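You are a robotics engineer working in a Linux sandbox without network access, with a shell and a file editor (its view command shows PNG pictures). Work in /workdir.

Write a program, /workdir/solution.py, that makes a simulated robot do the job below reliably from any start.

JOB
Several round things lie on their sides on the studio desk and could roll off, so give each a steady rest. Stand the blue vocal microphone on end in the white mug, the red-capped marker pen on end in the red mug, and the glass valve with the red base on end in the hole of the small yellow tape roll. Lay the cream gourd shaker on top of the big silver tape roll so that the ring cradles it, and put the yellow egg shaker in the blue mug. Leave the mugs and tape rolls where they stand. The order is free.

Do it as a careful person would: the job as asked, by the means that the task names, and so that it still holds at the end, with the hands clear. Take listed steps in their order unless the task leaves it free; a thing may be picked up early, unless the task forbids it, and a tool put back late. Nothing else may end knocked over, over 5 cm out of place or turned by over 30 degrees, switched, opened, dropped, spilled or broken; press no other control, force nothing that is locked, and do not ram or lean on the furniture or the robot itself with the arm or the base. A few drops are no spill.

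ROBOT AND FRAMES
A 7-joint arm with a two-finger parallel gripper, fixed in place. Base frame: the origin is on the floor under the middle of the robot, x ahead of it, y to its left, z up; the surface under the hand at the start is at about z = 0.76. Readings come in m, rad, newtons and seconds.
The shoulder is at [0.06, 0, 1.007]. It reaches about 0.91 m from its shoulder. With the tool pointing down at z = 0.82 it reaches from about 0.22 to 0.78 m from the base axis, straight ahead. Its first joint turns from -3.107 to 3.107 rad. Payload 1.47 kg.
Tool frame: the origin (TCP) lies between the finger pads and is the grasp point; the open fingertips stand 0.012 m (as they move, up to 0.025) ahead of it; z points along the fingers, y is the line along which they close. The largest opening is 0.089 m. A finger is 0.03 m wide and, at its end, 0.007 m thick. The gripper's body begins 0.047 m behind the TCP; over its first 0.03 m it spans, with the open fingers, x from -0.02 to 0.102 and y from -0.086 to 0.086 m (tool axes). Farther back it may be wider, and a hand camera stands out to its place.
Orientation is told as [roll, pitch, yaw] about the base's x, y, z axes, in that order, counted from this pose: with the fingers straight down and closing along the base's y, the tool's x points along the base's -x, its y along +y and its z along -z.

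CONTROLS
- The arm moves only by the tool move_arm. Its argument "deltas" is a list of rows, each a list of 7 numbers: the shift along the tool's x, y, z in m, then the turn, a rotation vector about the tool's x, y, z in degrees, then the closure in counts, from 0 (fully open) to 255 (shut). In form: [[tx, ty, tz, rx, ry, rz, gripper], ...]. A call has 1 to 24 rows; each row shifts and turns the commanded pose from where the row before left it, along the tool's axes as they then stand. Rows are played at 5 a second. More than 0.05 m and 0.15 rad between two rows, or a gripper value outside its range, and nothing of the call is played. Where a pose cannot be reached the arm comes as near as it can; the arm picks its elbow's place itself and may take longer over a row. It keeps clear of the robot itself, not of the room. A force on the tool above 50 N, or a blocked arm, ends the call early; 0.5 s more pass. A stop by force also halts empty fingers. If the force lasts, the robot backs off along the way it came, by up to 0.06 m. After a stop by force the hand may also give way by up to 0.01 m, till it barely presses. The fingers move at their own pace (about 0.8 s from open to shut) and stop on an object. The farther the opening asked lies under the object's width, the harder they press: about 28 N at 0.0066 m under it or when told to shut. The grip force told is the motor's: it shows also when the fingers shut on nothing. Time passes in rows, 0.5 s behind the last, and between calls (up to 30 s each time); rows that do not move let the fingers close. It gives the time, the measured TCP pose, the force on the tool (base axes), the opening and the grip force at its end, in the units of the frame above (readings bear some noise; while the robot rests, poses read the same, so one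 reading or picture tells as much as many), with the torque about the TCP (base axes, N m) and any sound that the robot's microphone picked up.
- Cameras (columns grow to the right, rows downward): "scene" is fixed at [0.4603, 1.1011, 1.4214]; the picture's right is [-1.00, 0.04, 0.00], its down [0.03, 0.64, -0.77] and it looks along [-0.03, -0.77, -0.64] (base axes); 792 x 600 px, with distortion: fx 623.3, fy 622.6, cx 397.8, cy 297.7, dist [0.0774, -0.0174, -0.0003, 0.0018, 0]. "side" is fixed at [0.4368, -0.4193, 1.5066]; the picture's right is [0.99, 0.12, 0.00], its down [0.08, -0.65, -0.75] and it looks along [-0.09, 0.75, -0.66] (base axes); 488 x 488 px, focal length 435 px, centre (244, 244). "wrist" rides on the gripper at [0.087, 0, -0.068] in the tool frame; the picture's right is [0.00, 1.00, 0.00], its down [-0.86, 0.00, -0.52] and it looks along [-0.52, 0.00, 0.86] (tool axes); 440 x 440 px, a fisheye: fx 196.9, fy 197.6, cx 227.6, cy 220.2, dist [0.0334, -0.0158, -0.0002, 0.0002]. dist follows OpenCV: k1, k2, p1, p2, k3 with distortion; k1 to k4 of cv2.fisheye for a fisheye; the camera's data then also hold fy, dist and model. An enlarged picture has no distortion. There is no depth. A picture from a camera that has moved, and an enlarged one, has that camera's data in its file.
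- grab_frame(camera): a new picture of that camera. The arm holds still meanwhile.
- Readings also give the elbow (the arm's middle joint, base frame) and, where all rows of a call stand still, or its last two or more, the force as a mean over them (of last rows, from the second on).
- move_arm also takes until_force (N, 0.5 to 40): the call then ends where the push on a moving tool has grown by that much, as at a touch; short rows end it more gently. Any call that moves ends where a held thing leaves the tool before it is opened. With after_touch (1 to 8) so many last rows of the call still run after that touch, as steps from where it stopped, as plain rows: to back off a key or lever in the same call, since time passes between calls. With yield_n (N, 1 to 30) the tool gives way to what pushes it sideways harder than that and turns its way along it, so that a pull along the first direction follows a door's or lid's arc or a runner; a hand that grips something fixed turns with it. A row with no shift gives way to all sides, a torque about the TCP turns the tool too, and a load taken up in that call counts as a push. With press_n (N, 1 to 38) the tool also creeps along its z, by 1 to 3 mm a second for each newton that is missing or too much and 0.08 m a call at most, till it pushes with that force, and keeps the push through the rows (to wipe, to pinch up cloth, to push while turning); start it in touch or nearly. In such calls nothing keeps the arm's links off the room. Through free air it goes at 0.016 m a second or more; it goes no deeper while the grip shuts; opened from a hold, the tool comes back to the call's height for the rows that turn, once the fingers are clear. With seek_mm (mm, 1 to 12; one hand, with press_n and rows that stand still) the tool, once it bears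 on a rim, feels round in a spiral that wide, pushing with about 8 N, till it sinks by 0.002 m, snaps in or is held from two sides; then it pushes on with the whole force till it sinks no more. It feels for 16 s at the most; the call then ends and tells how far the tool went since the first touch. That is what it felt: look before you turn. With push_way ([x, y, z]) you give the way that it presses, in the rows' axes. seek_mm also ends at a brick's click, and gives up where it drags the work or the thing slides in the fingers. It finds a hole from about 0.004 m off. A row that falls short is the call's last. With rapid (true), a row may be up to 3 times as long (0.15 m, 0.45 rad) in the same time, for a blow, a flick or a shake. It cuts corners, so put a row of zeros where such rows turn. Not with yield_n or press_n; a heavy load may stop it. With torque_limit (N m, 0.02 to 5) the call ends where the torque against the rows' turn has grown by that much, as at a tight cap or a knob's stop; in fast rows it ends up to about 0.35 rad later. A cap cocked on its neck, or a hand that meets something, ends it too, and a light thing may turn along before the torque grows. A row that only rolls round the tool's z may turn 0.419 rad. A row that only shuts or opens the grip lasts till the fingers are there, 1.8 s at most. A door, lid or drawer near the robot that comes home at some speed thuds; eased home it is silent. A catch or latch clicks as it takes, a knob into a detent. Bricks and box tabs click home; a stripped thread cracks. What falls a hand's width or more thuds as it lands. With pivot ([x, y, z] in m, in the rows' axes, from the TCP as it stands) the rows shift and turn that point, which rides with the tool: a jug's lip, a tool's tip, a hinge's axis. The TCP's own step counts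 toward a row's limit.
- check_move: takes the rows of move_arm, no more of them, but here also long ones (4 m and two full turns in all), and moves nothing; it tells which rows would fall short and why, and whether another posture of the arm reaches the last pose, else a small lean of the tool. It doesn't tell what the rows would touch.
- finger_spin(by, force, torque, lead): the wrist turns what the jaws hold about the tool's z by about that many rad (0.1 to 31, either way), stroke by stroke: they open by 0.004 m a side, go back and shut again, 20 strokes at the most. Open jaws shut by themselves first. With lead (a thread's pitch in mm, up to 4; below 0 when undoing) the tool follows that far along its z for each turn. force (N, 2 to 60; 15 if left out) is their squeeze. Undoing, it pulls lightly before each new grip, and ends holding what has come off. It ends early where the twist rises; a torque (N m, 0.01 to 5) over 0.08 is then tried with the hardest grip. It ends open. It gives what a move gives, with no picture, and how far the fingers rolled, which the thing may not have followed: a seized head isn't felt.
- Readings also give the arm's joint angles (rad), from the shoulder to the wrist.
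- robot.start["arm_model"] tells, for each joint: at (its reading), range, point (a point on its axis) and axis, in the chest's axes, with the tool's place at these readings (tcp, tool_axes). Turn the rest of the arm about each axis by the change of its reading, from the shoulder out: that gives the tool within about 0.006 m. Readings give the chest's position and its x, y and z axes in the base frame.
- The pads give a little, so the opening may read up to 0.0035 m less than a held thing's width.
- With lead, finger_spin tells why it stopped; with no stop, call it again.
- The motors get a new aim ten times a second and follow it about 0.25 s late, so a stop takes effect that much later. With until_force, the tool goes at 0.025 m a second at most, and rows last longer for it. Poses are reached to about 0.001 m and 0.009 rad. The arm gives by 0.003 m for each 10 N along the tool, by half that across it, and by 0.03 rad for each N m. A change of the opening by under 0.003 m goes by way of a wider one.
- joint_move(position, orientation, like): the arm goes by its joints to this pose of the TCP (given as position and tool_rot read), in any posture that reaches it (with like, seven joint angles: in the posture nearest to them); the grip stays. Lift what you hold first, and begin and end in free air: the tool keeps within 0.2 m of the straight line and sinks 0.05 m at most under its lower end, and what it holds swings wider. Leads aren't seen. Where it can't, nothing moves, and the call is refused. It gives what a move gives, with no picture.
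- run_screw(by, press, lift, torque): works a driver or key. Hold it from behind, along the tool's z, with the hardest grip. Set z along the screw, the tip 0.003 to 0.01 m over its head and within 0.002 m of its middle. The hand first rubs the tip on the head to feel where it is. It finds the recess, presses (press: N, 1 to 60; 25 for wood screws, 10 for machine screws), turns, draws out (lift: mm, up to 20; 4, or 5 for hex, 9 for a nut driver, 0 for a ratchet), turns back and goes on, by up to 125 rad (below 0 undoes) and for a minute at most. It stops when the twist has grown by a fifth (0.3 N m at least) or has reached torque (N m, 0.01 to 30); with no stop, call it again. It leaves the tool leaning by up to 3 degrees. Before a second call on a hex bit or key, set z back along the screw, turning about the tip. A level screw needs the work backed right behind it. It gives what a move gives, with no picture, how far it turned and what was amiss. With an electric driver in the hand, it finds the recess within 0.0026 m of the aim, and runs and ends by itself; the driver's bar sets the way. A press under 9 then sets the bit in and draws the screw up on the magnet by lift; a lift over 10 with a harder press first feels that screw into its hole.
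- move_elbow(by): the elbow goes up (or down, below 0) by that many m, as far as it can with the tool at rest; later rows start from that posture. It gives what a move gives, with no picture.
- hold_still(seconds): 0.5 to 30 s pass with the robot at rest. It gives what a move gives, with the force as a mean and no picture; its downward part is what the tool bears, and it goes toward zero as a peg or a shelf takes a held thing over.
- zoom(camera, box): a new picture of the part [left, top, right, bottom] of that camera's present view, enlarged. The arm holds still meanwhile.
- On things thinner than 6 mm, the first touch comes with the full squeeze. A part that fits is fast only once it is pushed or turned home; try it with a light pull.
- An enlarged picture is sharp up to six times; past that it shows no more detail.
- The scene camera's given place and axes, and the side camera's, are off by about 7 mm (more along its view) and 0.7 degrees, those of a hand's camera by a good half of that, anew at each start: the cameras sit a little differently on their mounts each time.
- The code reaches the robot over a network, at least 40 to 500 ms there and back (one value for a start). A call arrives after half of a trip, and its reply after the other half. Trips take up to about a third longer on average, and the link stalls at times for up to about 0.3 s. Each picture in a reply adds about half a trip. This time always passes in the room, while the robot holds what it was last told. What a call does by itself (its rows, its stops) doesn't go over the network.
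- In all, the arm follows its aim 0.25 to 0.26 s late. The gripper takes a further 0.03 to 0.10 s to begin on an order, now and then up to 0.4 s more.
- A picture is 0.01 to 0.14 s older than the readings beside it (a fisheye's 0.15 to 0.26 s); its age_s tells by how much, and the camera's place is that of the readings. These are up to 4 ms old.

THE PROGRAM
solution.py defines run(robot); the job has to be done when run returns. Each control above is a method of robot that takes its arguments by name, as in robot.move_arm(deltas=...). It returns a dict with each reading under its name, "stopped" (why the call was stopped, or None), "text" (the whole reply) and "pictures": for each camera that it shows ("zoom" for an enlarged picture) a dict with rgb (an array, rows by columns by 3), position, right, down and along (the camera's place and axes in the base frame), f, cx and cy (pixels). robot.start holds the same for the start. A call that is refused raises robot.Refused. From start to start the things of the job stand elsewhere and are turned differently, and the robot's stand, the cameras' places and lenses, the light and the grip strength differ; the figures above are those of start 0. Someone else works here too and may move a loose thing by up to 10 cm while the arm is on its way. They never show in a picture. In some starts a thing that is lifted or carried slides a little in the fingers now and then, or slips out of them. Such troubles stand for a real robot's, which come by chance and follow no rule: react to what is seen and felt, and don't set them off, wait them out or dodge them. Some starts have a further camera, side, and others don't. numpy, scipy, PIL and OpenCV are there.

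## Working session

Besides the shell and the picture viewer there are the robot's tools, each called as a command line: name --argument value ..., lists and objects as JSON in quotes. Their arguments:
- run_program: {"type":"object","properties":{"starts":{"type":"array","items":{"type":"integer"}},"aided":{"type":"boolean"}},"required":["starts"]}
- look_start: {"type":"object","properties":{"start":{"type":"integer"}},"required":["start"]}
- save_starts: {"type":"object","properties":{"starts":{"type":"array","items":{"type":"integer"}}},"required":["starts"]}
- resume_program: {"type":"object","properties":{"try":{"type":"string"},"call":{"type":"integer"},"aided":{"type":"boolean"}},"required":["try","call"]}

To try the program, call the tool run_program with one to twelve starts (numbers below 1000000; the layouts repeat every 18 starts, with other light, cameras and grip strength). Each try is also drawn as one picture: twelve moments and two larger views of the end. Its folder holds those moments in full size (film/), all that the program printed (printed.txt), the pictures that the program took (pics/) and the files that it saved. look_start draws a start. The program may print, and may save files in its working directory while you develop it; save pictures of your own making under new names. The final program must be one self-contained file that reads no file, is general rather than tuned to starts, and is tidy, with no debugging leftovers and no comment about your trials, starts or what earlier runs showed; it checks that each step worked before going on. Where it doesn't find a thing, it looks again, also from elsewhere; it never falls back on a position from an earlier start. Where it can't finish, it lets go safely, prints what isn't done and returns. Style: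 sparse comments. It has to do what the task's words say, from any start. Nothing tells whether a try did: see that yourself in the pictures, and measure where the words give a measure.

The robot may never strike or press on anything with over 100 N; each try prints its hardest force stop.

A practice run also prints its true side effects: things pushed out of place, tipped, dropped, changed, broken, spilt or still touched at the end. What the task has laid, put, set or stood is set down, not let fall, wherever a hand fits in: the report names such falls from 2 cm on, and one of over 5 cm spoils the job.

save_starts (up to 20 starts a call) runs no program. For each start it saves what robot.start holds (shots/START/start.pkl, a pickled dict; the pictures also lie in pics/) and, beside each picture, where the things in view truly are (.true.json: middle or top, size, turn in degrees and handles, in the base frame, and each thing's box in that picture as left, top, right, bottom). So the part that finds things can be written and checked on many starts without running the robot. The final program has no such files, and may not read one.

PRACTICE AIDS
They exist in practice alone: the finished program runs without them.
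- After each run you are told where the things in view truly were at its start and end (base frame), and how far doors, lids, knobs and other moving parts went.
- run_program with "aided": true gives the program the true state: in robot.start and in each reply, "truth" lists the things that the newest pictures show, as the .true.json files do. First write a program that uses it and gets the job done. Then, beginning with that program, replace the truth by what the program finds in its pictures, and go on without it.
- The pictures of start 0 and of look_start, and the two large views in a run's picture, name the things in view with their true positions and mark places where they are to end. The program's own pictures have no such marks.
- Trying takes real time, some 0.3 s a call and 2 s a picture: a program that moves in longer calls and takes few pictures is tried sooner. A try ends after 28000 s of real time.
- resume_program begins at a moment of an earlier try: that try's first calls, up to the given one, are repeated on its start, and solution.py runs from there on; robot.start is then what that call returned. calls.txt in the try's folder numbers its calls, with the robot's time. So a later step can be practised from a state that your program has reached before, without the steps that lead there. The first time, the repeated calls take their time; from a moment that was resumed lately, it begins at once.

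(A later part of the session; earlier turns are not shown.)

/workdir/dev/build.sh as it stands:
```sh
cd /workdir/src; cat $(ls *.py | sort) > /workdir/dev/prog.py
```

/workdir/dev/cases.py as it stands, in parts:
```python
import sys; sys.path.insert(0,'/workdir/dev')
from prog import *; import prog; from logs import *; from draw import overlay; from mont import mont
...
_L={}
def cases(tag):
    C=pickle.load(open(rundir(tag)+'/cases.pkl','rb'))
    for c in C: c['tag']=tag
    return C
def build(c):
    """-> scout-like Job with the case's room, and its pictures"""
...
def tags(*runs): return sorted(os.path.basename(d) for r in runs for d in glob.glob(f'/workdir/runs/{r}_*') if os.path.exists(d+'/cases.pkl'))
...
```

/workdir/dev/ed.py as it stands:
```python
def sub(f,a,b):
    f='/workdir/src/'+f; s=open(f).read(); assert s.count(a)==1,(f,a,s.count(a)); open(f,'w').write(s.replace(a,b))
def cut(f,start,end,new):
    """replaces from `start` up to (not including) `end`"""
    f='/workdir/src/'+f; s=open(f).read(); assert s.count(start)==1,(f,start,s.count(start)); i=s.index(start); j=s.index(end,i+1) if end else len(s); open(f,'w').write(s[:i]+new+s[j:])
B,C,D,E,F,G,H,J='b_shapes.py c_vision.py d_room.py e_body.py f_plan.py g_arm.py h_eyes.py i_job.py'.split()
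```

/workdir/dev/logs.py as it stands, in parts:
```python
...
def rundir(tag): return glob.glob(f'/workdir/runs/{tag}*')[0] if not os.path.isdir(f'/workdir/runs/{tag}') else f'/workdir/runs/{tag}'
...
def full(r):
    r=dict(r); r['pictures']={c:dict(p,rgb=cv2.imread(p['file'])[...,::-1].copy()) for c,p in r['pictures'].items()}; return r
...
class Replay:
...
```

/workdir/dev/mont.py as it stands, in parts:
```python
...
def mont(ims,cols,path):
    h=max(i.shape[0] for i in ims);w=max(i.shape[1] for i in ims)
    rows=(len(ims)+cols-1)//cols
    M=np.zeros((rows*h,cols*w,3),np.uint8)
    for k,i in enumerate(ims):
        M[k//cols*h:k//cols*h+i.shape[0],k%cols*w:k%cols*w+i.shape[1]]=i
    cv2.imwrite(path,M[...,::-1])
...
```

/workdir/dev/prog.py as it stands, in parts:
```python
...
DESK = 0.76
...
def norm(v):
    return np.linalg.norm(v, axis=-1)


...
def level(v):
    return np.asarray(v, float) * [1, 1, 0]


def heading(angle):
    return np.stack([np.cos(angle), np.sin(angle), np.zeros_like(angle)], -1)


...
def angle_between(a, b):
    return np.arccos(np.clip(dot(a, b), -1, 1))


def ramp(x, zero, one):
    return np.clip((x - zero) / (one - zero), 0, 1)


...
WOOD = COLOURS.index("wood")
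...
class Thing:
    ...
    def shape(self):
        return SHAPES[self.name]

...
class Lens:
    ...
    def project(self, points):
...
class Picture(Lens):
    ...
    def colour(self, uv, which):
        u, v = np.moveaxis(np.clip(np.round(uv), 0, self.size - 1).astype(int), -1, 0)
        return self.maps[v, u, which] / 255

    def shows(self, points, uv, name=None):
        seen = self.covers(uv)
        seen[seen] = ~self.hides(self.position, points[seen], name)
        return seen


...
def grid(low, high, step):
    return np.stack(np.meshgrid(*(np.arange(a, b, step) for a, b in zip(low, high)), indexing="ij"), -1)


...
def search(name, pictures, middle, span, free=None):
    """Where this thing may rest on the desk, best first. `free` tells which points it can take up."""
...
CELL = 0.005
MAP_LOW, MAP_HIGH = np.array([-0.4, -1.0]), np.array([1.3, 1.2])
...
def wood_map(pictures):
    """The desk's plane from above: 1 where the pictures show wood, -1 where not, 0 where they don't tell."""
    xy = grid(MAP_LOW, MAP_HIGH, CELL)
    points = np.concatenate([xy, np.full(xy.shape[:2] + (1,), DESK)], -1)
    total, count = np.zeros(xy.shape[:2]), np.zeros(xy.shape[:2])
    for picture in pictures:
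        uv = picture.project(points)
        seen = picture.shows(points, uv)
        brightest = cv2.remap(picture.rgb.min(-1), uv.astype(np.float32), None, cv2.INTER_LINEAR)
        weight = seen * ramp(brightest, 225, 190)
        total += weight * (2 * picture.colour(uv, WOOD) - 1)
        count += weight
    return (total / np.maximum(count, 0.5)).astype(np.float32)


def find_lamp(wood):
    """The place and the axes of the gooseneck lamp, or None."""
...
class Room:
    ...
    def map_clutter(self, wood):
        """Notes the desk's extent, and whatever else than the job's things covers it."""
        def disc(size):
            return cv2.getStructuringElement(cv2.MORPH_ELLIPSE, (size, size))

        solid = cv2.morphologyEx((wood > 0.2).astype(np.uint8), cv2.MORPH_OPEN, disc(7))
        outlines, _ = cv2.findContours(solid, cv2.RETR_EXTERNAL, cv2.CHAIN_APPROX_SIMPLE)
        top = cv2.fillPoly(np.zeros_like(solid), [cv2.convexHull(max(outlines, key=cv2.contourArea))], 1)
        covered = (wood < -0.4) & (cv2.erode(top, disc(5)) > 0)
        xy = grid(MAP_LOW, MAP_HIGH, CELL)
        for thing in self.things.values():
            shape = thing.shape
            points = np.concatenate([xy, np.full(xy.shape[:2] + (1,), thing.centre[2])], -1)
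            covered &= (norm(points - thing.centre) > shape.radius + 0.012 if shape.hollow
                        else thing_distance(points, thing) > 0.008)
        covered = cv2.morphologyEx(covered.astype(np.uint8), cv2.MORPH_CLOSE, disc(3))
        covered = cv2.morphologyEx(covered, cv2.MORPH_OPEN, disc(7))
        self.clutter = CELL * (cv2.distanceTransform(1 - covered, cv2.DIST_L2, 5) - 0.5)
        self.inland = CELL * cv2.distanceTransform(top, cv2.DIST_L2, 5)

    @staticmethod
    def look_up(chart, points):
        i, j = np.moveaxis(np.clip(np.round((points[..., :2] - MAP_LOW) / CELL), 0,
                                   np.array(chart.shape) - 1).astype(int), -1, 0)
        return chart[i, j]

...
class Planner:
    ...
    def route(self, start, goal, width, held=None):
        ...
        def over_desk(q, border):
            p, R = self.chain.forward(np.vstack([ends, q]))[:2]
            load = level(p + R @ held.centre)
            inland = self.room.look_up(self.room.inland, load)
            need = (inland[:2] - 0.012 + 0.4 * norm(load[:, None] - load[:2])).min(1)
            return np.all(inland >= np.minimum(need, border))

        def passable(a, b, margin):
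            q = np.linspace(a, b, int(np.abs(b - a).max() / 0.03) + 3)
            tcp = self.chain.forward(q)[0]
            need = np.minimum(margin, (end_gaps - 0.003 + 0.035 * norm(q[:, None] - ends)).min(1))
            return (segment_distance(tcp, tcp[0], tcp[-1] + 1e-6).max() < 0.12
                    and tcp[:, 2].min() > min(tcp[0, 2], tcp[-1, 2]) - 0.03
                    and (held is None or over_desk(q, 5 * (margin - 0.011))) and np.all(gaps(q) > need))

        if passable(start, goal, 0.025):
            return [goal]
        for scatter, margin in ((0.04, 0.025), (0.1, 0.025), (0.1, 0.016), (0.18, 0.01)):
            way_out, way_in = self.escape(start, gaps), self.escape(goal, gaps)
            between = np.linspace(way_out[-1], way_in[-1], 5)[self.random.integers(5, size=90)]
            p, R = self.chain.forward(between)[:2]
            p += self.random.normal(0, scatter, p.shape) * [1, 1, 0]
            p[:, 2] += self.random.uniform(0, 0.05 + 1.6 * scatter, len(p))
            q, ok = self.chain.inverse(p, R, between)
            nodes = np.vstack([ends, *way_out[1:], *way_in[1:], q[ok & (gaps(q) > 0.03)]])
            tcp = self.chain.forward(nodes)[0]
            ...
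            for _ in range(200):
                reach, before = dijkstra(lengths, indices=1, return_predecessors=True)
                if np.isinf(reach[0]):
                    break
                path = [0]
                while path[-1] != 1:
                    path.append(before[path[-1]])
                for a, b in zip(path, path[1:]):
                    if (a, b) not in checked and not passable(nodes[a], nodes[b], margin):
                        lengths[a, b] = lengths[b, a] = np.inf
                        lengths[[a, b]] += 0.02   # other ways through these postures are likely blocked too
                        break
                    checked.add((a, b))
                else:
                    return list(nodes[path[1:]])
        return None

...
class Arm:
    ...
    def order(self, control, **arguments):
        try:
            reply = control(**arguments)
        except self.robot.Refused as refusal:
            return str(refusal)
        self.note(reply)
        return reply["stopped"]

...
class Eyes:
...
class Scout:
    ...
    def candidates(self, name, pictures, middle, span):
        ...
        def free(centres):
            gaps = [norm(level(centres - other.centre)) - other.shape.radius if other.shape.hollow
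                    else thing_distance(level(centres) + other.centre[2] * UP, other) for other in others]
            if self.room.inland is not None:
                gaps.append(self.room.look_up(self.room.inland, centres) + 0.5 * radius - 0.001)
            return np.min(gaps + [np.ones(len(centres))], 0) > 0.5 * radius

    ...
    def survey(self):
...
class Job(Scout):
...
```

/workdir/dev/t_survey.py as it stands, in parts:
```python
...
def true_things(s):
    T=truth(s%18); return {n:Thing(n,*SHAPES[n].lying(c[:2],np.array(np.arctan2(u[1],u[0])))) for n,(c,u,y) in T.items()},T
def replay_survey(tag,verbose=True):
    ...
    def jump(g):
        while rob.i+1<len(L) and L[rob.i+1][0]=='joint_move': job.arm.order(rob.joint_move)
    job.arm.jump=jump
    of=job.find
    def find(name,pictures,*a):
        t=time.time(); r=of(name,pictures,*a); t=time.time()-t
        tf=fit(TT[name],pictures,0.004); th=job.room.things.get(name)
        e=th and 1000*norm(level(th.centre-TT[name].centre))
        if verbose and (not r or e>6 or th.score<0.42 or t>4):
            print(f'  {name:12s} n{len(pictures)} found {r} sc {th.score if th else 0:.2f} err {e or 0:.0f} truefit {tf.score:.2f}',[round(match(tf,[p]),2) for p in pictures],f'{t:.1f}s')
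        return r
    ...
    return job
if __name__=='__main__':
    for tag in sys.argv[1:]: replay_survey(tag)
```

```bash
cd /workdir; export OPENBLAS_NUM_THREADS=1; cat > dev/t_desk.py <<'EOF'
import sys,time; sys.path.insert(0,'/workdir/dev')
from cases import *
ims=[]
for tag in tags(*sys.argv[1:]):
    C=cases(tag); c0=[c for c in C if c['call']==C[0]['call']][-1]; job,pics=build(c0)
    out=tag
    wood=wood_map(pics); job.room.map_clutter(wood); top=job.room.inland>0
    # brightness of desk and of wood-like floor
    xy = grid(MAP_LOW, MAP_HIGH, CELL); P=np.concatenate([xy,np.full(xy.shape[:2]+(1,),DESK)],-1)
    near=np.min([norm(level(P-t.centre)) for t in job.room.things.values()],0)<0.08
    vs=[]
    for p in pics:
        uv=p.project(P); seen=p.shows(P,uv)&(p.colour(uv,WOOD)>0.6); v=cv2.remap(p.rgb.max(-1),uv.astype(np.float32),None,cv2.INTER_LINEAR)
        vs.append('%d/%d/%d'%tuple(np.percentile(v[seen&near],[3,25,50])))
    print(tag,f'area {top.sum()*CELL**2:.2f} woodarea {(wood>0.2).sum()*CELL**2:.2f} min inland {min(job.room.look_up(job.room.inland,t.centre) for t in job.room.things.values()):.3f}',vs,flush=True)
    im=np.repeat(((wood+1)*127).astype(np.uint8)[...,None],3,2); im[job.room.clutter<0]=(255,0,0); im[top&(job.room.inland<.012)]=(0,255,0); im=cv2.resize(im,(220,170),interpolation=cv2.INTER_AREA)
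    cv2.putText(im,tag[9:],(2,12),0,0.45,(255,255,0)); ims.append(im)
mont(ims,7,'v/a.png')
EOF
python dev/t_desk.py 020 021 023 026 027
```

```text
020_start54 area 1.10 woodarea 0.73 min inland 0.053 ['75/192/241', '71/184/228', '56/155/202', '53/140/163']
020_start56 area 1.02 woodarea 0.68 min inland 0.044 ['77/203/239', '104/191/228', '74/174/205', '59/120/144']
020_start57 area 0.96 woodarea 0.67 min inland 0.035 ['72/168/208', '66/146/180', '60/139/167', '76/118/141']
020_start58 area 1.23 woodarea 0.88 min inland 0.045 ['59/148/194', '62/174/210', '59/175/215', '72/140/163']
020_start59 area 0.92 woodarea 0.71 min inland 0.021 ['80/183/221', '59/167/202', '57/149/184', '61/159/183']
020_start62 area 0.98 woodarea 0.71 min inland 0.035 ['64/139/170', '74/146/172', '57/148/171', '52/117/137']
020_start63 area 1.12 woodarea 0.70 min inland 0.042 ['68/194/229', '77/184/221', '65/180/219', '60/121/139']
020_start64 area 1.09 woodarea 0.73 min inland 0.035 ['77/210/250', '88/196/239', '69/192/234', '52/141/171']
020_start69 area 1.11 woodarea 0.70 min inland 0.060 ['90/220/245', '88/186/222', '89/191/223', '59/137/161']
020_start71 area 1.00 woodarea 0.65 min inland 0.039 ['71/160/188', '64/173/214', '59/155/193', '56/141/168']
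021_start100 area 1.08 woodarea 0.69 min inland 0.035 ['70/194/235', '74/181/222', '73/170/208', '53/110/130', '82/125/146']
021_start73 area 0.90 woodarea 0.94 min inland 0.077 ['68/203/241', '88/206/234', '92/219/244', '89/125/142', '74/124/142']
021_start75 area 1.10 woodarea 0.74 min inland 0.035 ['82/199/231', '80/169/207', '79/211/250', '63/137/163', '67/130/154']
021_start77 area 1.01 woodarea 0.72 min inland 0.015 ['63/158/190', '66/144/172', '67/146/176', '54/102/120', '54/124/147']
021_start78 area 1.01 woodarea 0.62 min inland 0.074 ['78/210/245', '76/158/187', '82/213/242', '63/138/162', '55/165/199']
021_start79 area 0.91 woodarea 0.58 min inland 0.063 ['58/157/191', '59/150/177', '59/153/184', '52/125/148', '56/114/135']
021_start83 area 1.09 woodarea 0.87 min inland 0.042 ['68/177/210', '67/164/195', '57/146/191', '53/127/146', '68/129/149']
021_start84 area 1.18 woodarea 0.76 min inland 0.032 ['64/193/236', '77/176/218', '67/168/202', '64/116/136', '52/137/160']
021_start85 area 1.12 woodarea 0.82 min inland 0.046 ['80/199/237', '76/182/223', '57/180/215', '53/153/186', '60/129/152']
021_start86 area 1.29 woodarea 0.72 min inland 0.046 ['54/132/178', '67/160/195', '69/168/198', '55/122/136', '55/129/146']
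021_start88 area 1.09 woodarea 0.63 min inland 0.028 ['57/180/221', '68/137/160', '61/188/227', '53/153/179', '65/107/123']
021_start94 area 1.22 woodarea 0.82 min inland 0.025 ['76/211/245', '88/209/251', '100/184/221', '58/128/150', '67/119/138']
023_start101 area 1.12 woodarea 0.70 min inland 0.039 ['72/195/224', '61/144/168', '68/172/212', '57/135/156', '68/115/133']
023_start102 area 1.15 woodarea 0.76 min inland 0.032 ['61/167/203', '70/178/215', '56/169/208', '60/136/157', '56/141/166']
023_start103 area 1.05 woodarea 0.70 min inland 0.046 ['82/210/250', '73/174/212', '58/179/213', '53/145/172', '61/140/165']
023_start104 area 1.14 woodarea 0.68 min inland 0.046 ['81/216/249', '82/194/222', '94/238/253', '56/137/156', '53/139/155']
023_start105 area 1.04 woodarea 0.71 min inland 0.056 ['87/205/236', '79/177/212', '76/190/225', '63/129/150', '73/132/153']
023_start106 area 0.96 woodarea 0.79 min inland 0.025 ['67/167/207', '54/136/173', '54/133/172', '50/126/154', '63/112/131']
023_start107 area 1.03 woodarea 0.69 min inland 0.035 ['65/158/190', '74/161/197', '64/155/195', '55/133/157', '50/120/147']
023_start108 area 0.89 woodarea 0.62 min inland 0.049 ['69/159/199', '65/159/190', '59/161/201', '55/145/176', '82/118/136']
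023_start109 area 0.90 woodarea 0.65 min inland 0.074 ['75/199/231', '66/173/200', '54/179/217', '58/132/152', '76/136/156']
023_start110 area 1.02 woodarea 0.71 min inland 0.042 ['71/180/224', '83/173/208', '61/178/220', '57/126/149', '57/116/136']
023_start111 area 1.02 woodarea 0.67 min inland 0.039 ['76/177/215', '73/178/218', '64/177/219', '53/142/167', '71/121/144']
023_start112 area 1.22 woodarea 0.85 min inland 0.020 ['77/159/193', '74/168/205', '57/174/207', '84/133/154', '58/142/157']
026_start102 area 1.16 woodarea 0.77 min inland 0.032 ['60/166/202', '69/178/216', '56/169/208', '59/136/157']
026_start112 area 1.22 woodarea 0.81 min inland 0.025 ['79/158/193', '75/167/205', '57/174/207', '86/133/154', '58/142/157']
026_start120 area 1.03 woodarea 0.62 min inland 0.028 ['65/163/194', '77/172/215', '71/159/193', '54/118/139', '55/128/156']
026_start130 area 1.20 woodarea 0.74 min inland 0.040 ['56/162/208', '68/178/213', '56/187/219', '77/131/150', '62/153/178']
027_start131 area 0.79 woodarea 1.31 min inland 0.000 ['77/172/215', '55/145/179', '54/135/162', '54/119/142', '61/135/160']
027_start132 area 1.08 woodarea 0.72 min inland 0.077 ['79/185/223', '80/180/215', '63/175/210', '51/121/147', '85/129/153']
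027_start133 area 1.05 woodarea 0.72 min inland 0.067 ['67/182/213', '70/163/191', '59/163/194', '60/136/159', '52/139/162']
027_start134 area 1.03 woodarea 0.91 min inland 0.035 ['91/237/253', '79/177/207', '101/235/254', '54/147/171', '64/141/166']
027_start135 area 1.14 woodarea 0.68 min inland 0.042 ['71/202/237', '71/182/216', '75/193/226', '57/142/163', '62/137/158']
027_start136 area 1.03 woodarea 0.65 min inland 0.035 ['66/179/220', '68/161/197', '67/176/213', '69/117/136', '65/121/144']
027_start137 area 1.01 woodarea 0.76 min inland 0.039 ['73/166/195', '62/149/180', '59/145/194', '50/132/154', '81/184/212']
027_start138 area 1.14 woodarea 0.72 min inland 0.028 ['58/145/174', '63/131/158', '53/120/147', '57/145/174', '66/119/141']
027_start139 area 1.11 woodarea 0.71 min inland 0.046 ['62/206/244', '84/199/242', '80/214/252', '74/128/150', '54/137/170']
027_start140 area 1.13 woodarea 0.77 min inland 0.046 ['67/187/223', '68/167/201', '63/182/221', '54/119/137', '52/123/144']
027_start141 area 0.97 woodarea 0.70 min inland 0.056 ['87/188/223', '87/182/220', '75/178/211', '59/119/143', '63/115/140']
027_start142 area 1.14 woodarea 0.71 min inland 0.028 ['62/177/222', '73/181/218', '70/159/203', '49/140/170', '50/143/175']
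```

View /workdir/v/a.png

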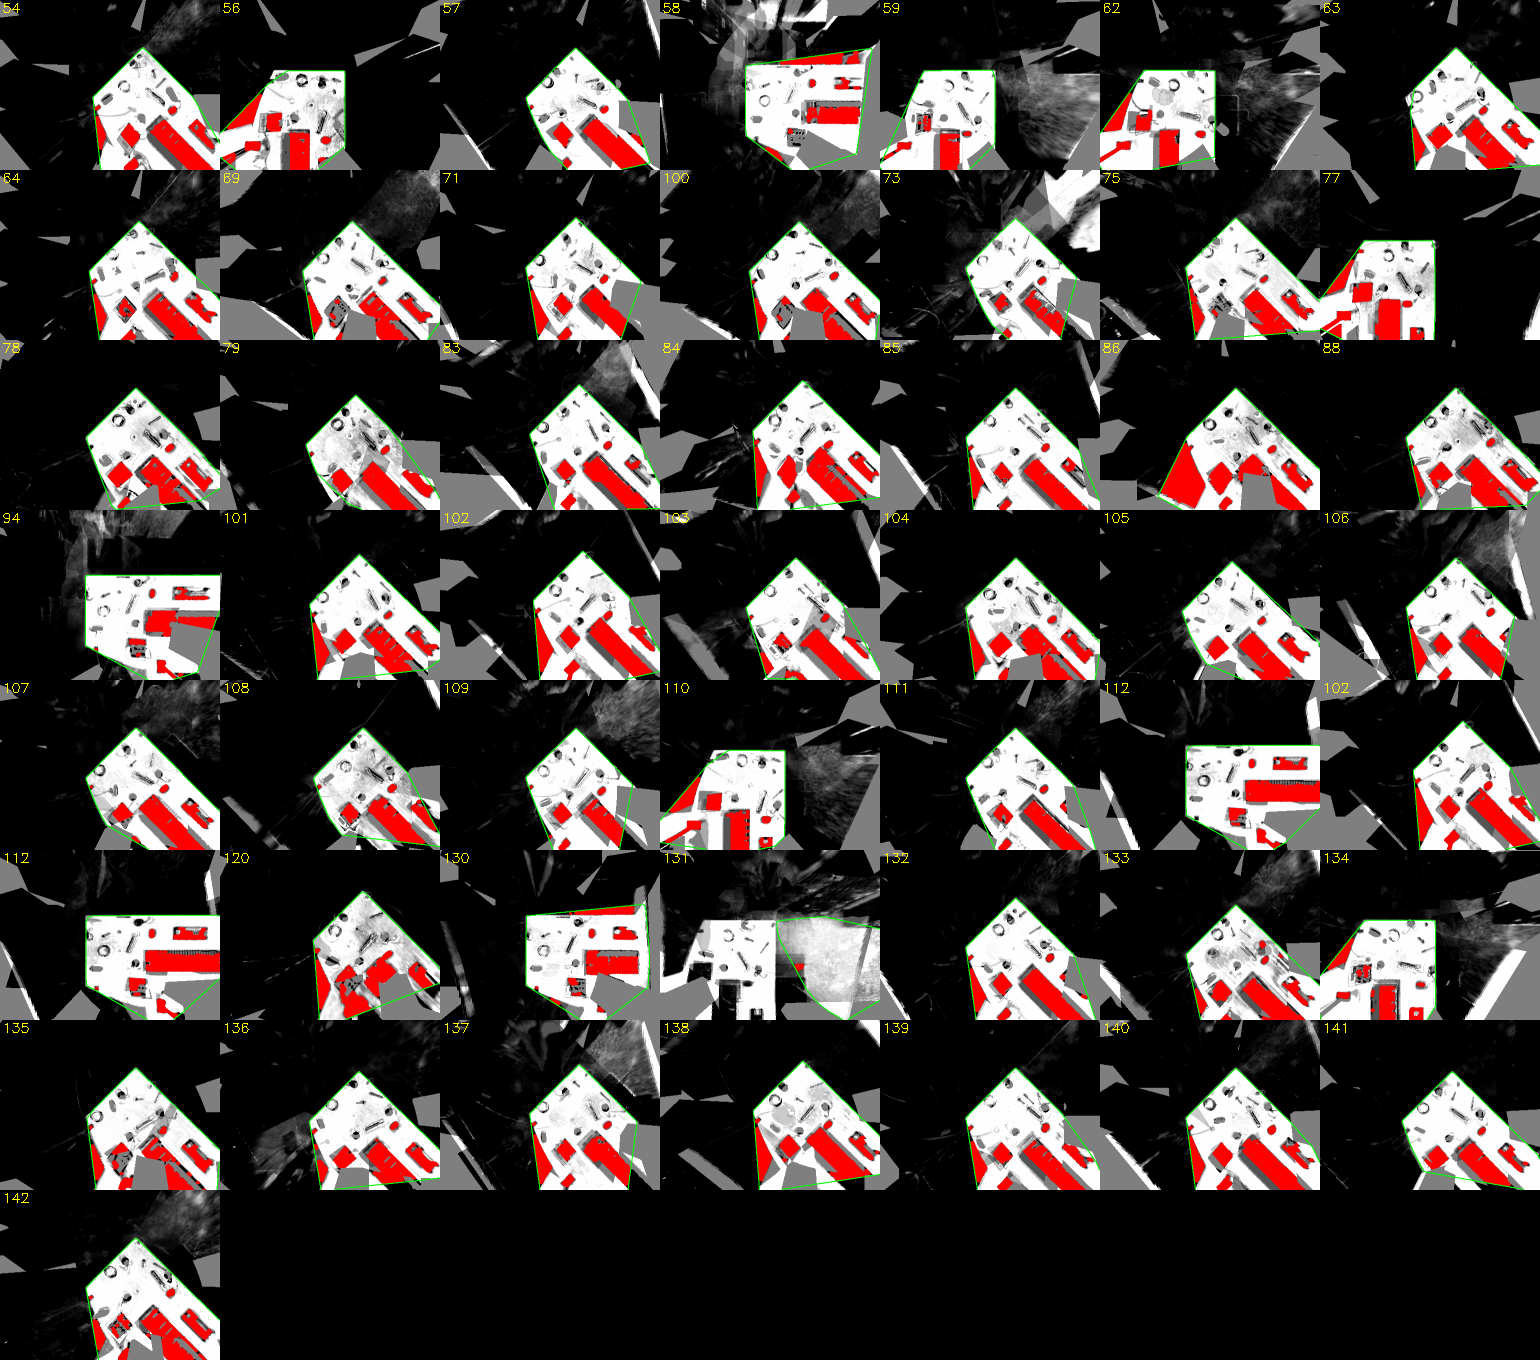

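```bash
cd /workdir; export OPENBLAS_NUM_THREADS=1; cat > v/x.py <<'EOF'
import sys; sys.path.insert(0,'/workdir/dev')
from ed import *
sub(D,"""        brightest = cv2.remap(picture.rgb.min(-1), uv.astype(np.float32), None, cv2.INTER_LINEAR)
        weight = seen * ramp(brightest, 225, 190)
        total += weight * (2 * picture.colour(uv, WOOD) - 1)
""","""        rgb = cv2.remap(picture.rgb, uv.astype(np.float32), None, cv2.INTER_LINEAR)
        weight = seen * ramp(rgb.min(-1), 225, 190)
        rich = ramp(np.ptp(rgb, axis=-1), 22, 45)   # a dull brown may be a shadow, or the floor
        total += weight * ((1 + rich) * picture.colour(uv, WOOD) - 1)
""")
sub(D,"""        solid = cv2.morphologyEx((wood > 0.2).astype(np.uint8), cv2.MORPH_OPEN, disc(7))
""","""        xy = grid(MAP_LOW, MAP_HIGH, CELL)
        solid = cv2.morphologyEx(((wood > 0.2) & (norm(xy) < 1.15)).astype(np.uint8), cv2.MORPH_OPEN, disc(7))
""")
sub(D,"""> 0)
        xy = grid(MAP_LOW, MAP_HIGH, CELL)
""","""> 0)
""")
EOF
python v/x.py; sh dev/build.sh; python dev/t_desk.py 020 021 023 026 027 | cut -c1-56 | paste - -
```

```text
020_start54 area 0.64 woodarea 0.69 min inland 0.049 ['7	020_start56 area 0.67 woodarea 0.58 min inland 0.039 ['7
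020_start57 area 0.65 woodarea 0.62 min inland 0.032 ['7	020_start58 area 0.85 woodarea 0.73 min inland 0.030 ['5
020_start59 area 0.65 woodarea 0.65 min inland 0.018 ['8	020_start62 area 0.63 woodarea 0.65 min inland 0.030 ['6
020_start63 area 0.66 woodarea 0.68 min inland 0.039 ['6	020_start64 area 0.64 woodarea 0.70 min inland 0.032 ['7
020_start69 area 0.65 woodarea 0.66 min inland 0.056 ['9	020_start71 area 0.67 woodarea 0.62 min inland 0.032 ['7
021_start100 area 0.62 woodarea 0.65 min inland 0.032 ['	021_start73 area 0.68 woodarea 0.67 min inland 0.074 ['6
021_start75 area 0.68 woodarea 0.71 min inland 0.035 ['8	021_start77 area 0.64 woodarea 0.61 min inland 0.011 ['6
021_start78 area 0.65 woodarea 0.58 min inland 0.070 ['7	021_start79 area 0.56 woodarea 0.53 min inland 0.063 ['5
021_start83 area 0.68 woodarea 0.79 min inland 0.039 ['6	021_start84 area 0.73 woodarea 0.72 min inland 0.025 ['6
021_start85 area 0.67 woodarea 0.77 min inland 0.046 ['8	021_start86 area 0.66 woodarea 0.65 min inland 0.042 ['5
021_start88 area 0.65 woodarea 0.59 min inland 0.025 ['5	021_start94 area 0.84 woodarea 0.78 min inland 0.020 ['7
023_start101 area 0.68 woodarea 0.68 min inland 0.035 ['	023_start102 area 0.71 woodarea 0.70 min inland 0.028 ['
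023_start103 area 0.63 woodarea 0.66 min inland 0.046 ['	023_start104 area 0.67 woodarea 0.65 min inland 0.042 ['
023_start105 area 0.66 woodarea 0.69 min inland 0.053 ['	023_start106 area 0.67 woodarea 0.72 min inland 0.016 ['
023_start107 area 0.66 woodarea 0.66 min inland 0.032 ['	023_start108 area 0.56 woodarea 0.58 min inland 0.046 ['
023_start109 area 0.67 woodarea 0.62 min inland 0.070 ['	023_start110 area 0.65 woodarea 0.67 min inland 0.040 ['
023_start111 area 0.67 woodarea 0.65 min inland 0.035 ['	023_start112 area 0.84 woodarea 0.79 min inland 0.020 ['
026_start102 area 0.71 woodarea 0.70 min inland 0.028 ['	026_start112 area 0.84 woodarea 0.76 min inland 0.020 ['
026_start120 area 0.65 woodarea 0.57 min inland 0.021 ['	026_start130 area 0.88 woodarea 0.69 min inland 0.035 ['
027_start131 area 0.66 woodarea 0.73 min inland 0.018 ['	027_start132 area 0.67 woodarea 0.69 min inland 0.074 ['
027_start133 area 0.59 woodarea 0.67 min inland 0.063 ['	027_start134 area 0.67 woodarea 0.86 min inland 0.030 ['
027_start135 area 0.68 woodarea 0.65 min inland 0.039 ['	027_start136 area 0.63 woodarea 0.63 min inland 0.032 ['
027_start137 area 0.68 woodarea 0.71 min inland 0.035 ['	027_start138 area 0.67 woodarea 0.67 min inland 0.025 ['
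027_start139 area 0.64 woodarea 0.68 min inland 0.046 ['	027_start140 area 0.67 woodarea 0.69 min inland 0.042 ['
027_start141 area 0.63 woodarea 0.68 min inland 0.053 ['	027_start142 area 0.67 woodarea 0.67 min inland 0.025 ['
```

View /workdir/v/a.png

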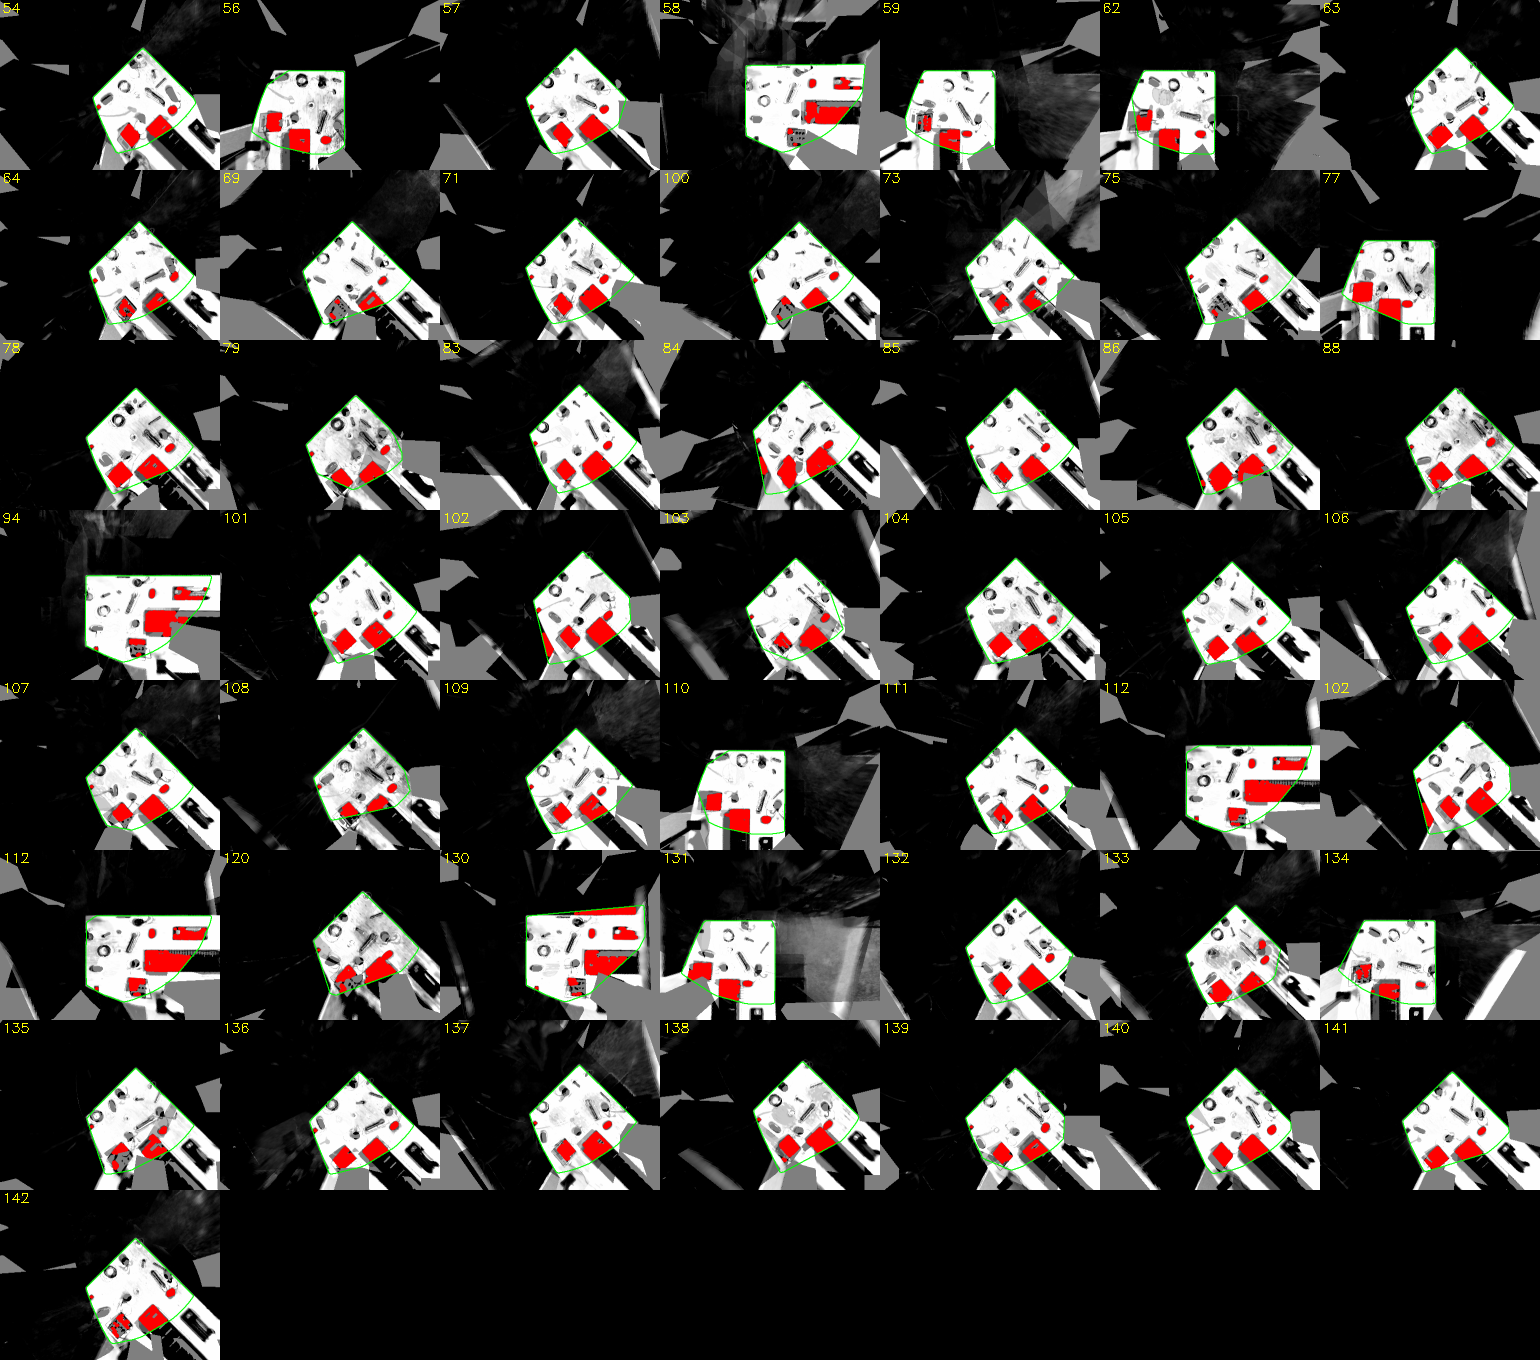

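```bash
cd /workdir; export OPENBLAS_NUM_THREADS=1; cat > v/x.py <<'EOF'
import sys; sys.path.insert(0,'/workdir/dev')
from ed import *
sub(D,"""        self.inland = CELL * cv2.distanceTransform(top, cv2.DIST_L2, 5)
""","""        self.inland = CELL * np.subtract(*(cv2.distanceTransform(part, cv2.DIST_L2, 5) for part in (top, 1 - top)))
""")
sub(J,"self.room.look_up(self.room.inland, centres) + 0.5 * radius - 0.001)","self.room.look_up(self.room.inland, centres) + 0.045)")
sub(F,"        def passable(a, b, margin):","        def passable(a, b, margin=0.025, border=0.07):")
sub(F,"over_desk(q, 5 * (margin - 0.011)))","over_desk(q, border))")
sub(F,"if passable(start, goal, 0.025):","if passable(start, goal):")
sub(F,"for scatter, margin in ((0.04, 0.025), (0.1, 0.025), (0.1, 0.016), (0.18, 0.01)):","for scatter, *eased in ((0.04,), (0.1,), (0.1, 0.016, 0.025), (0.18, 0.01, -np.inf)):")
sub(F,"passable(nodes[a], nodes[b], margin)","passable(nodes[a], nodes[b], *eased)")
EOF
python v/x.py; sh dev/build.sh; cat > v/x.py <<'EOF'
import sys,time,re; sys.path.insert(0,'/workdir/dev')
from cases import *
S={'wrist':[],'scene':[],'side':[]}
for tag in tags('020','021','023','027'):
    C=cases(tag); c0=[c for c in C if c['call']==C[0]['call']][-1]; job,pics=build(c0)
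    wood=wood_map(pics); l=find_lamp(wood); old=eval(re.search(r'lamp (\[.*?\])',open(rundir(tag)+'/dbg.txt').read()).group(1))
    print(tag[9:],np.round(l[0][:2]*1000-old),round(np.degrees(np.arctan2(l[1][1,0],l[1][0,0])),1),end='; ')
    P=l[0]+np.concatenate([grid([0.35,-0.2],[0.7,0.08],0.01).reshape(-1,2),np.zeros((35*29,1))[:len(grid([0.35,-0.2],[0.7,0.08],0.01).reshape(-1,2))]],1)@l[1].T
    for p in pics[1:2]+pics[3:]:
        uv=p.project(P); seen=p.shows(P,uv)&(p.colour(uv,WOOD)>0.6); rgb=np.median(p.rgb[uv[seen,1].astype(int),uv[seen,0].astype(int)],0)
        S[p.label].append([rgb[1],rgb[0]/rgb[1],rgb[2]/rgb[1]])
print()
for k,v in S.items(): print(k,len(v),np.round(np.percentile(v,[0,10,50,90,100],axis=0).T,3))
EOF
python v/x.py
```

```text
54 [ 5. -0.] 134.2; 56 [-5.  0.] 89.2; 57 [5. 0.] 134.2; 58 [ 0. -0.] 180.0; 59 [5. 0.] 90.0; 62 [ 5. -5.] 88.5; 63 [-0.  5.] 134.2; 64 [5. 0.] 134.2; 69 [0. 5.] 135.0; 71 [5. 0.] 134.2; 100 [0. 0.] 134.2; 73 [-0.  0.] 134.2; 75 [5. 0.] 134.2; 77 [0. 0.] 90.0; 78 [5. 0.] 135.0; 79 [0. 0.] 134.2; 83 [0. 0.] 134.2; 84 [ 0. -0.] 134.2; 85 [5. 0.] 134.2; 86 [-0.  5.] 134.2; 88 [-0.  0.] 134.2; 94 [0. 5.] 179.2; 101 [5. 5.] 134.2; 102 [0. 5.] 134.2; 103 [-0.  0.] 134.2; 104 [-0.  0.] 134.2; 105 [0. 0.] 134.2; 106 [-0.  0.] 134.2; 107 [5. 0.] 134.2; 108 [-0. -0.] 134.2; 109 [-0.  0.] 134.2; 110 [ 15. -10.] 90.0; 111 [5. 0.] 134.2; 112 [ 5. -0.] 180.0; 131 [0. 0.] 90.0; 132 [5. 0.] 134.2; 133 [5. 0.] 134.2; 134 [10. -5.] 90.0; 135 [0. 0.] 134.2; 136 [5. 0.] 134.2; 137 [0. 0.] 134.2; 138 [0. 5.] 134.2; 139 [-0.  5.] 134.2; 140 [-0.  0.] 134.2; 141 [0. 0.] 134.2; 142 [5. 0.] 134.2; 
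wrist 46 [[127.172 138.971 158.172 175.564 192.648]
 [  1.15    1.182   1.225   1.265   1.395]
 [  0.637   0.683   0.708   0.778   0.81 ]]
scene 46 [[ 92.104 102.403 115.599 136.592 144.576]
 [  1.128   1.197   1.249   1.3     1.342]
 [  0.626   0.644   0.698   0.757   0.798]]
side 36 [[ 95.242  96.813 110.973 126.304 168.182]
 [  1.124   1.185   1.27    1.341   1.513]
 [  0.582   0.629   0.684   0.779   0.828]]
```

```bash
cd /workdir; export OPENBLAS_NUM_THREADS=1; cat > dev/t_cast.py <<'EOF'
"""Replays surveys and later looks with other colour casts."""
import sys,time; sys.path.insert(0,'/workdir/dev')
from cases import *; import cases as CS
from t_survey import true_things
seed=int(sys.argv[1]); rng=np.random.default_rng(seed); G={}
dv=Eyes.develop
def develop(s,cam,d):
    x=d['rgb'].astype(np.float32); g=G.get(cam,np.ones(3))
    return dv(s,cam,dict(d,rgb=np.clip(x*(g+np.maximum(1-g,0)*(x/255)**6),0,255)))
Eyes.develop=develop
def cast(tag):
    G.clear(); C=cases(tag); c0=[c for c in C if c['call']==C[0]['call']][-1]; job,pics=build(c0); l=C[-1]['lamp']; g=grid([0.35,-0.2],[0.7,0.08],0.01).reshape(-1,2)
    P=l[0]+np.column_stack([g,0*g[:,0]])@l[1].T; T={}; common=rng.normal(0,1,2)
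    for p in pics[1:2]+pics[3:]:
        uv=p.project(P); seen=p.shows(P,uv)&(p.colour(uv,WOOD)>0.6); rgb=np.median(p.rgb[uv[seen,1].astype(int),uv[seen,0].astype(int)],0)
        w=np.clip(0.8*common[0]+0.8*rng.normal(),-2.4,2.4); t=np.clip(rng.normal(),-2,2)
        want=np.array([1.24*np.exp(0.05*w+0.02*t),1,0.70*np.exp(-0.06*w+0.03*t)])*(158 if p.label=='wrist' else 115)*np.exp(np.clip(rng.normal(0,0.14),-.28,.28))
        T[p.label]=want/rgb; T['_'+p.label]=f'{p.label[:2]}{w:+.1f}/{t:+.1f}/{want[1]:.0f}'
    G.update(T); return C,l,' '.join(v for k,v in T.items() if k[0]=='_')
if __name__=='__main__':
  for tag in tags(*sys.argv[2:]):
    C,l,desc=cast(tag); s=int(tag.split('start')[1]); TT,T=true_things(s); L=CS._L[tag]
    rob=Replay(L)
    if rng.random()<0.5: rob.start['pictures'].pop('side',None); desc+=' noside'
    job=Job(rob); job.planner.route=lambda a,b,*k:[b]
    def jump(g):
        while rob.i+1<len(L) and L[rob.i+1][0]=='joint_move': job.arm.order(rob.joint_move)
    job.arm.jump=jump; job.seek_out=lambda n:False
    try: job.survey()
    except End as e: desc+=f' END {e}'
    bad=[f'LOST {n}' for n in job.lost]+[f'WRONG {n} {t.score:.2f} {1000*norm(level(t.centre-TT[n].centre)):.0f}' for n,t in job.room.things.items() if norm(level(t.centre-TT[n].centre))>0.008]
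    if job.room.lamp is None or norm(job.room.lamp[0]-l[0])>0.02: bad.append(f'LAMP {job.room.lamp and job.room.lamp[0]-l[0]}')
    area=(job.room.inland>0).sum()*CELL**2; inl=min(job.room.look_up(job.room.inland,t.centre) for t in TT.values())
    if inl<0.005 or not 0.5<area<(0.9 if s%18==4 else 0.76): bad.append(f'DESK {area:.2f} {inl:.3f}')
    cl=[n for n,t in TT.items() if job.room.look_up(job.room.clutter,t.centre)<0.02 and n not in job.lost]
    if cl: bad.append(f'CLUTTER {cl}')
    bad+=[f'HANDLE {m}' for m,h in job.room.handles.items() if angle_between(h,heading(np.radians(T[m][2])))>0.35]
    for c in C:
        if c['call']<=16 or not c['res'] or c['kind']=='gauge' or c['call']>260: continue
        j,pics=build(c); j.room.inland=job.room.inland; n=c['name']; was=Thing(*c['thing'])
        if 'noside' in desc: pics=[p for p in pics if not p.label.startswith('side')]
        if c['kind']=='find':
            ok=j.find(n,pics); t=j.room.things[n]
            if not ok or norm(t.centre-was.centre)>0.005: bad.append(f"find {c['call']} {n} {ok} {was.score:.2f}>{t.score:.2f} {norm(t.centre-was.centre)*1000:.0f}")
    print(tag,desc,'|','; '.join(bad),flush=True)
EOF
(timeout 560 python dev/t_cast.py 1 021 023 > v/c1.txt 2>&1 & timeout 560 python dev/t_cast.py 2 020 027 > v/c2.txt 2>&1; wait); cat v/c1.txt v/c2.txt
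```

```text
021_start100 wr+0.5/-1.3/179 sc+0.6/-0.5/125 si+0.6/+0.3/115 | 
021_start73 wr-1.0/+0.6/159 sc-0.8/-0.8/111 si-0.6/-0.3/138 | 
021_start75 wr-2.3/-0.4/163 sc-2.0/+2.0/98 si-2.4/+2.0/126 noside | DESK 0.36 -0.025; find 62 silver roll False 0.27>0.27 0
021_start77 wr-0.3/+0.1/133 sc-1.0/-0.1/101 si-0.5/+0.1/116 noside | 
021_start78 wr+0.7/-0.8/175 sc+0.1/+0.9/99 si+1.2/-0.0/97 noside | WRONG gourd 0.52 11
021_start79 wr-0.7/-1.1/162 sc-0.3/+0.2/128 si-1.3/+0.3/137 | 
021_start83 wr-0.4/+0.9/151 sc-1.8/-0.1/108 si-0.0/+0.2/92 | 
021_start84 wr+0.2/-0.0/168 sc+1.1/+0.9/119 si+0.6/-0.3/133 noside | WRONG gourd 0.47 174; find 53 gourd True 0.48>0.44 126
021_start85 wr-1.3/+0.3/144 sc+0.6/-0.1/126 si+0.9/+0.4/102 | find 57 blue mug False 0.30>0.30 0; find 127 red mug False 0.26>0.26 0
021_start86 wr+0.9/+0.1/154 sc+2.1/+0.0/115 si+0.8/+0.5/100 | 
021_start88 wr-0.8/+0.6/209 sc+0.4/-1.3/125 si+0.5/-0.5/110 | 
021_start94 wr-0.5/-0.8/151 sc-1.1/+0.0/98 si-1.2/+1.5/114 | 
023_start101 wr+0.2/+0.4/164 sc-0.5/+0.8/106 si-0.4/-0.9/109 noside | find 62 silver roll False 0.29>0.29 0
023_start102 wr-2.4/-0.0/179 sc-1.1/-0.6/119 si-0.4/+0.7/152 | DESK 0.39 -0.142; find 142 silver roll True 0.28>0.37 6
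023_start103 wr-0.5/+0.1/157 sc-0.3/-1.7/129 si-0.9/-1.2/126 noside | 
023_start104 wr-0.4/+2.0/179 sc-0.5/-0.8/116 si-0.8/+0.2/108 noside | 
023_start105 wr+0.8/-1.6/185 sc+0.9/+0.5/99 si+2.2/+2.0/99 noside | LOST blue mug
023_start106 wr-1.6/+1.9/138 sc-0.8/+0.5/105 si-0.7/-0.6/113 | 
023_start107 wr-0.6/+0.1/152 sc+0.3/-0.3/113 si-0.9/-0.5/96 | 
023_start108 wr-0.6/+0.4/149 sc-2.4/+0.4/119 si-2.0/+0.8/104 | find 246 silver roll False 0.27>0.27 0
023_start109 wr+0.2/-1.6/204 sc-0.4/-1.5/125 si-0.2/+0.3/110 noside | WRONG gourd 0.56 9
023_start110 wr+0.7/-0.5/140 sc+0.3/+0.4/111 si-0.5/+0.6/90 | 
023_start111 wr+0.1/-0.1/179 sc-0.7/-0.6/120 si-1.9/+2.0/104 noside | 
023_start112 wr-0.7/+0.6/178 sc+0.3/-0.3/123 si-0.0/+0.4/118 noside | 
020_start54 wr-0.2/-2.0/203 sc+1.1/-0.3/128 noside | HANDLE white mug; find 52 gourd True 0.38>0.46 94; find 215 silver roll False 0.25>0.25 0
020_start56 wr-0.7/-0.3/141 sc-0.1/-0.1/124 | 
020_start57 wr+0.8/+0.2/165 sc+0.4/-1.0/128 noside | 
020_start58 wr-2.4/+0.8/161 sc-0.4/+0.7/118 noside | 
020_start59 wr-1.0/-0.4/163 sc+1.3/-0.8/99 | 
020_start62 wr+1.8/-1.9/185 sc+1.6/-1.4/117 | 
020_start63 wr+2.0/+0.3/152 sc-0.5/+0.6/112 | WRONG microphone 0.61 12; WRONG pen 0.60 11
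020_start64 wr-0.9/-1.1/128 sc-2.4/+1.2/116 | 
020_start69 wr+0.4/-0.1/133 sc-0.7/+1.8/121 noside | find 103 silver roll False 0.28>0.28 0
020_start71 wr+0.5/-0.1/142 sc-0.3/-0.9/118 | 
027_start131 wr-1.2/+0.2/141 sc-0.8/+0.0/108 si-1.2/-0.7/103 | 
027_start132 wr+0.5/+0.6/209 sc+0.0/-0.5/149 si-1.0/+1.0/101 | 
027_start133 wr-1.7/-1.0/200 sc-1.0/+0.0/104 si-1.6/-0.2/127 | 
027_start134 wr-1.0/-1.3/145 sc-0.6/+0.7/138 si-1.2/+0.6/108 noside | 
027_start135 wr-0.8/-0.8/163 sc-0.3/+0.4/92 si+0.5/-0.9/146 | 
027_start136 wr+1.2/-0.9/148 sc+0.9/-0.3/119 si+1.5/+0.7/114 | 
027_start137 wr-2.3/+0.8/153 sc-0.8/+0.9/126 si-0.5/-1.0/120 | WRONG pen 0.43 11; DESK 0.44 -0.065
027_start138 wr-0.3/-2.0/161 sc-1.7/+1.1/129 si-1.6/-0.9/117 | 
027_start139 wr+1.0/+0.6/119 sc+1.5/+0.9/112 si+0.7/+0.6/151 | WRONG gourd 0.57 12
027_start140 wr-2.4/+0.5/146 sc-0.2/-0.8/138 si-0.7/-1.7/87 | WRONG gourd 0.45 11
027_start141 wr+1.1/-0.2/175 sc+1.3/+0.3/100 si+2.0/+1.4/96 | 
027_start142 wr-0.9/+0.7/171 sc+0.1/-1.8/135 si+0.1/-0.5/152 noside | 
```

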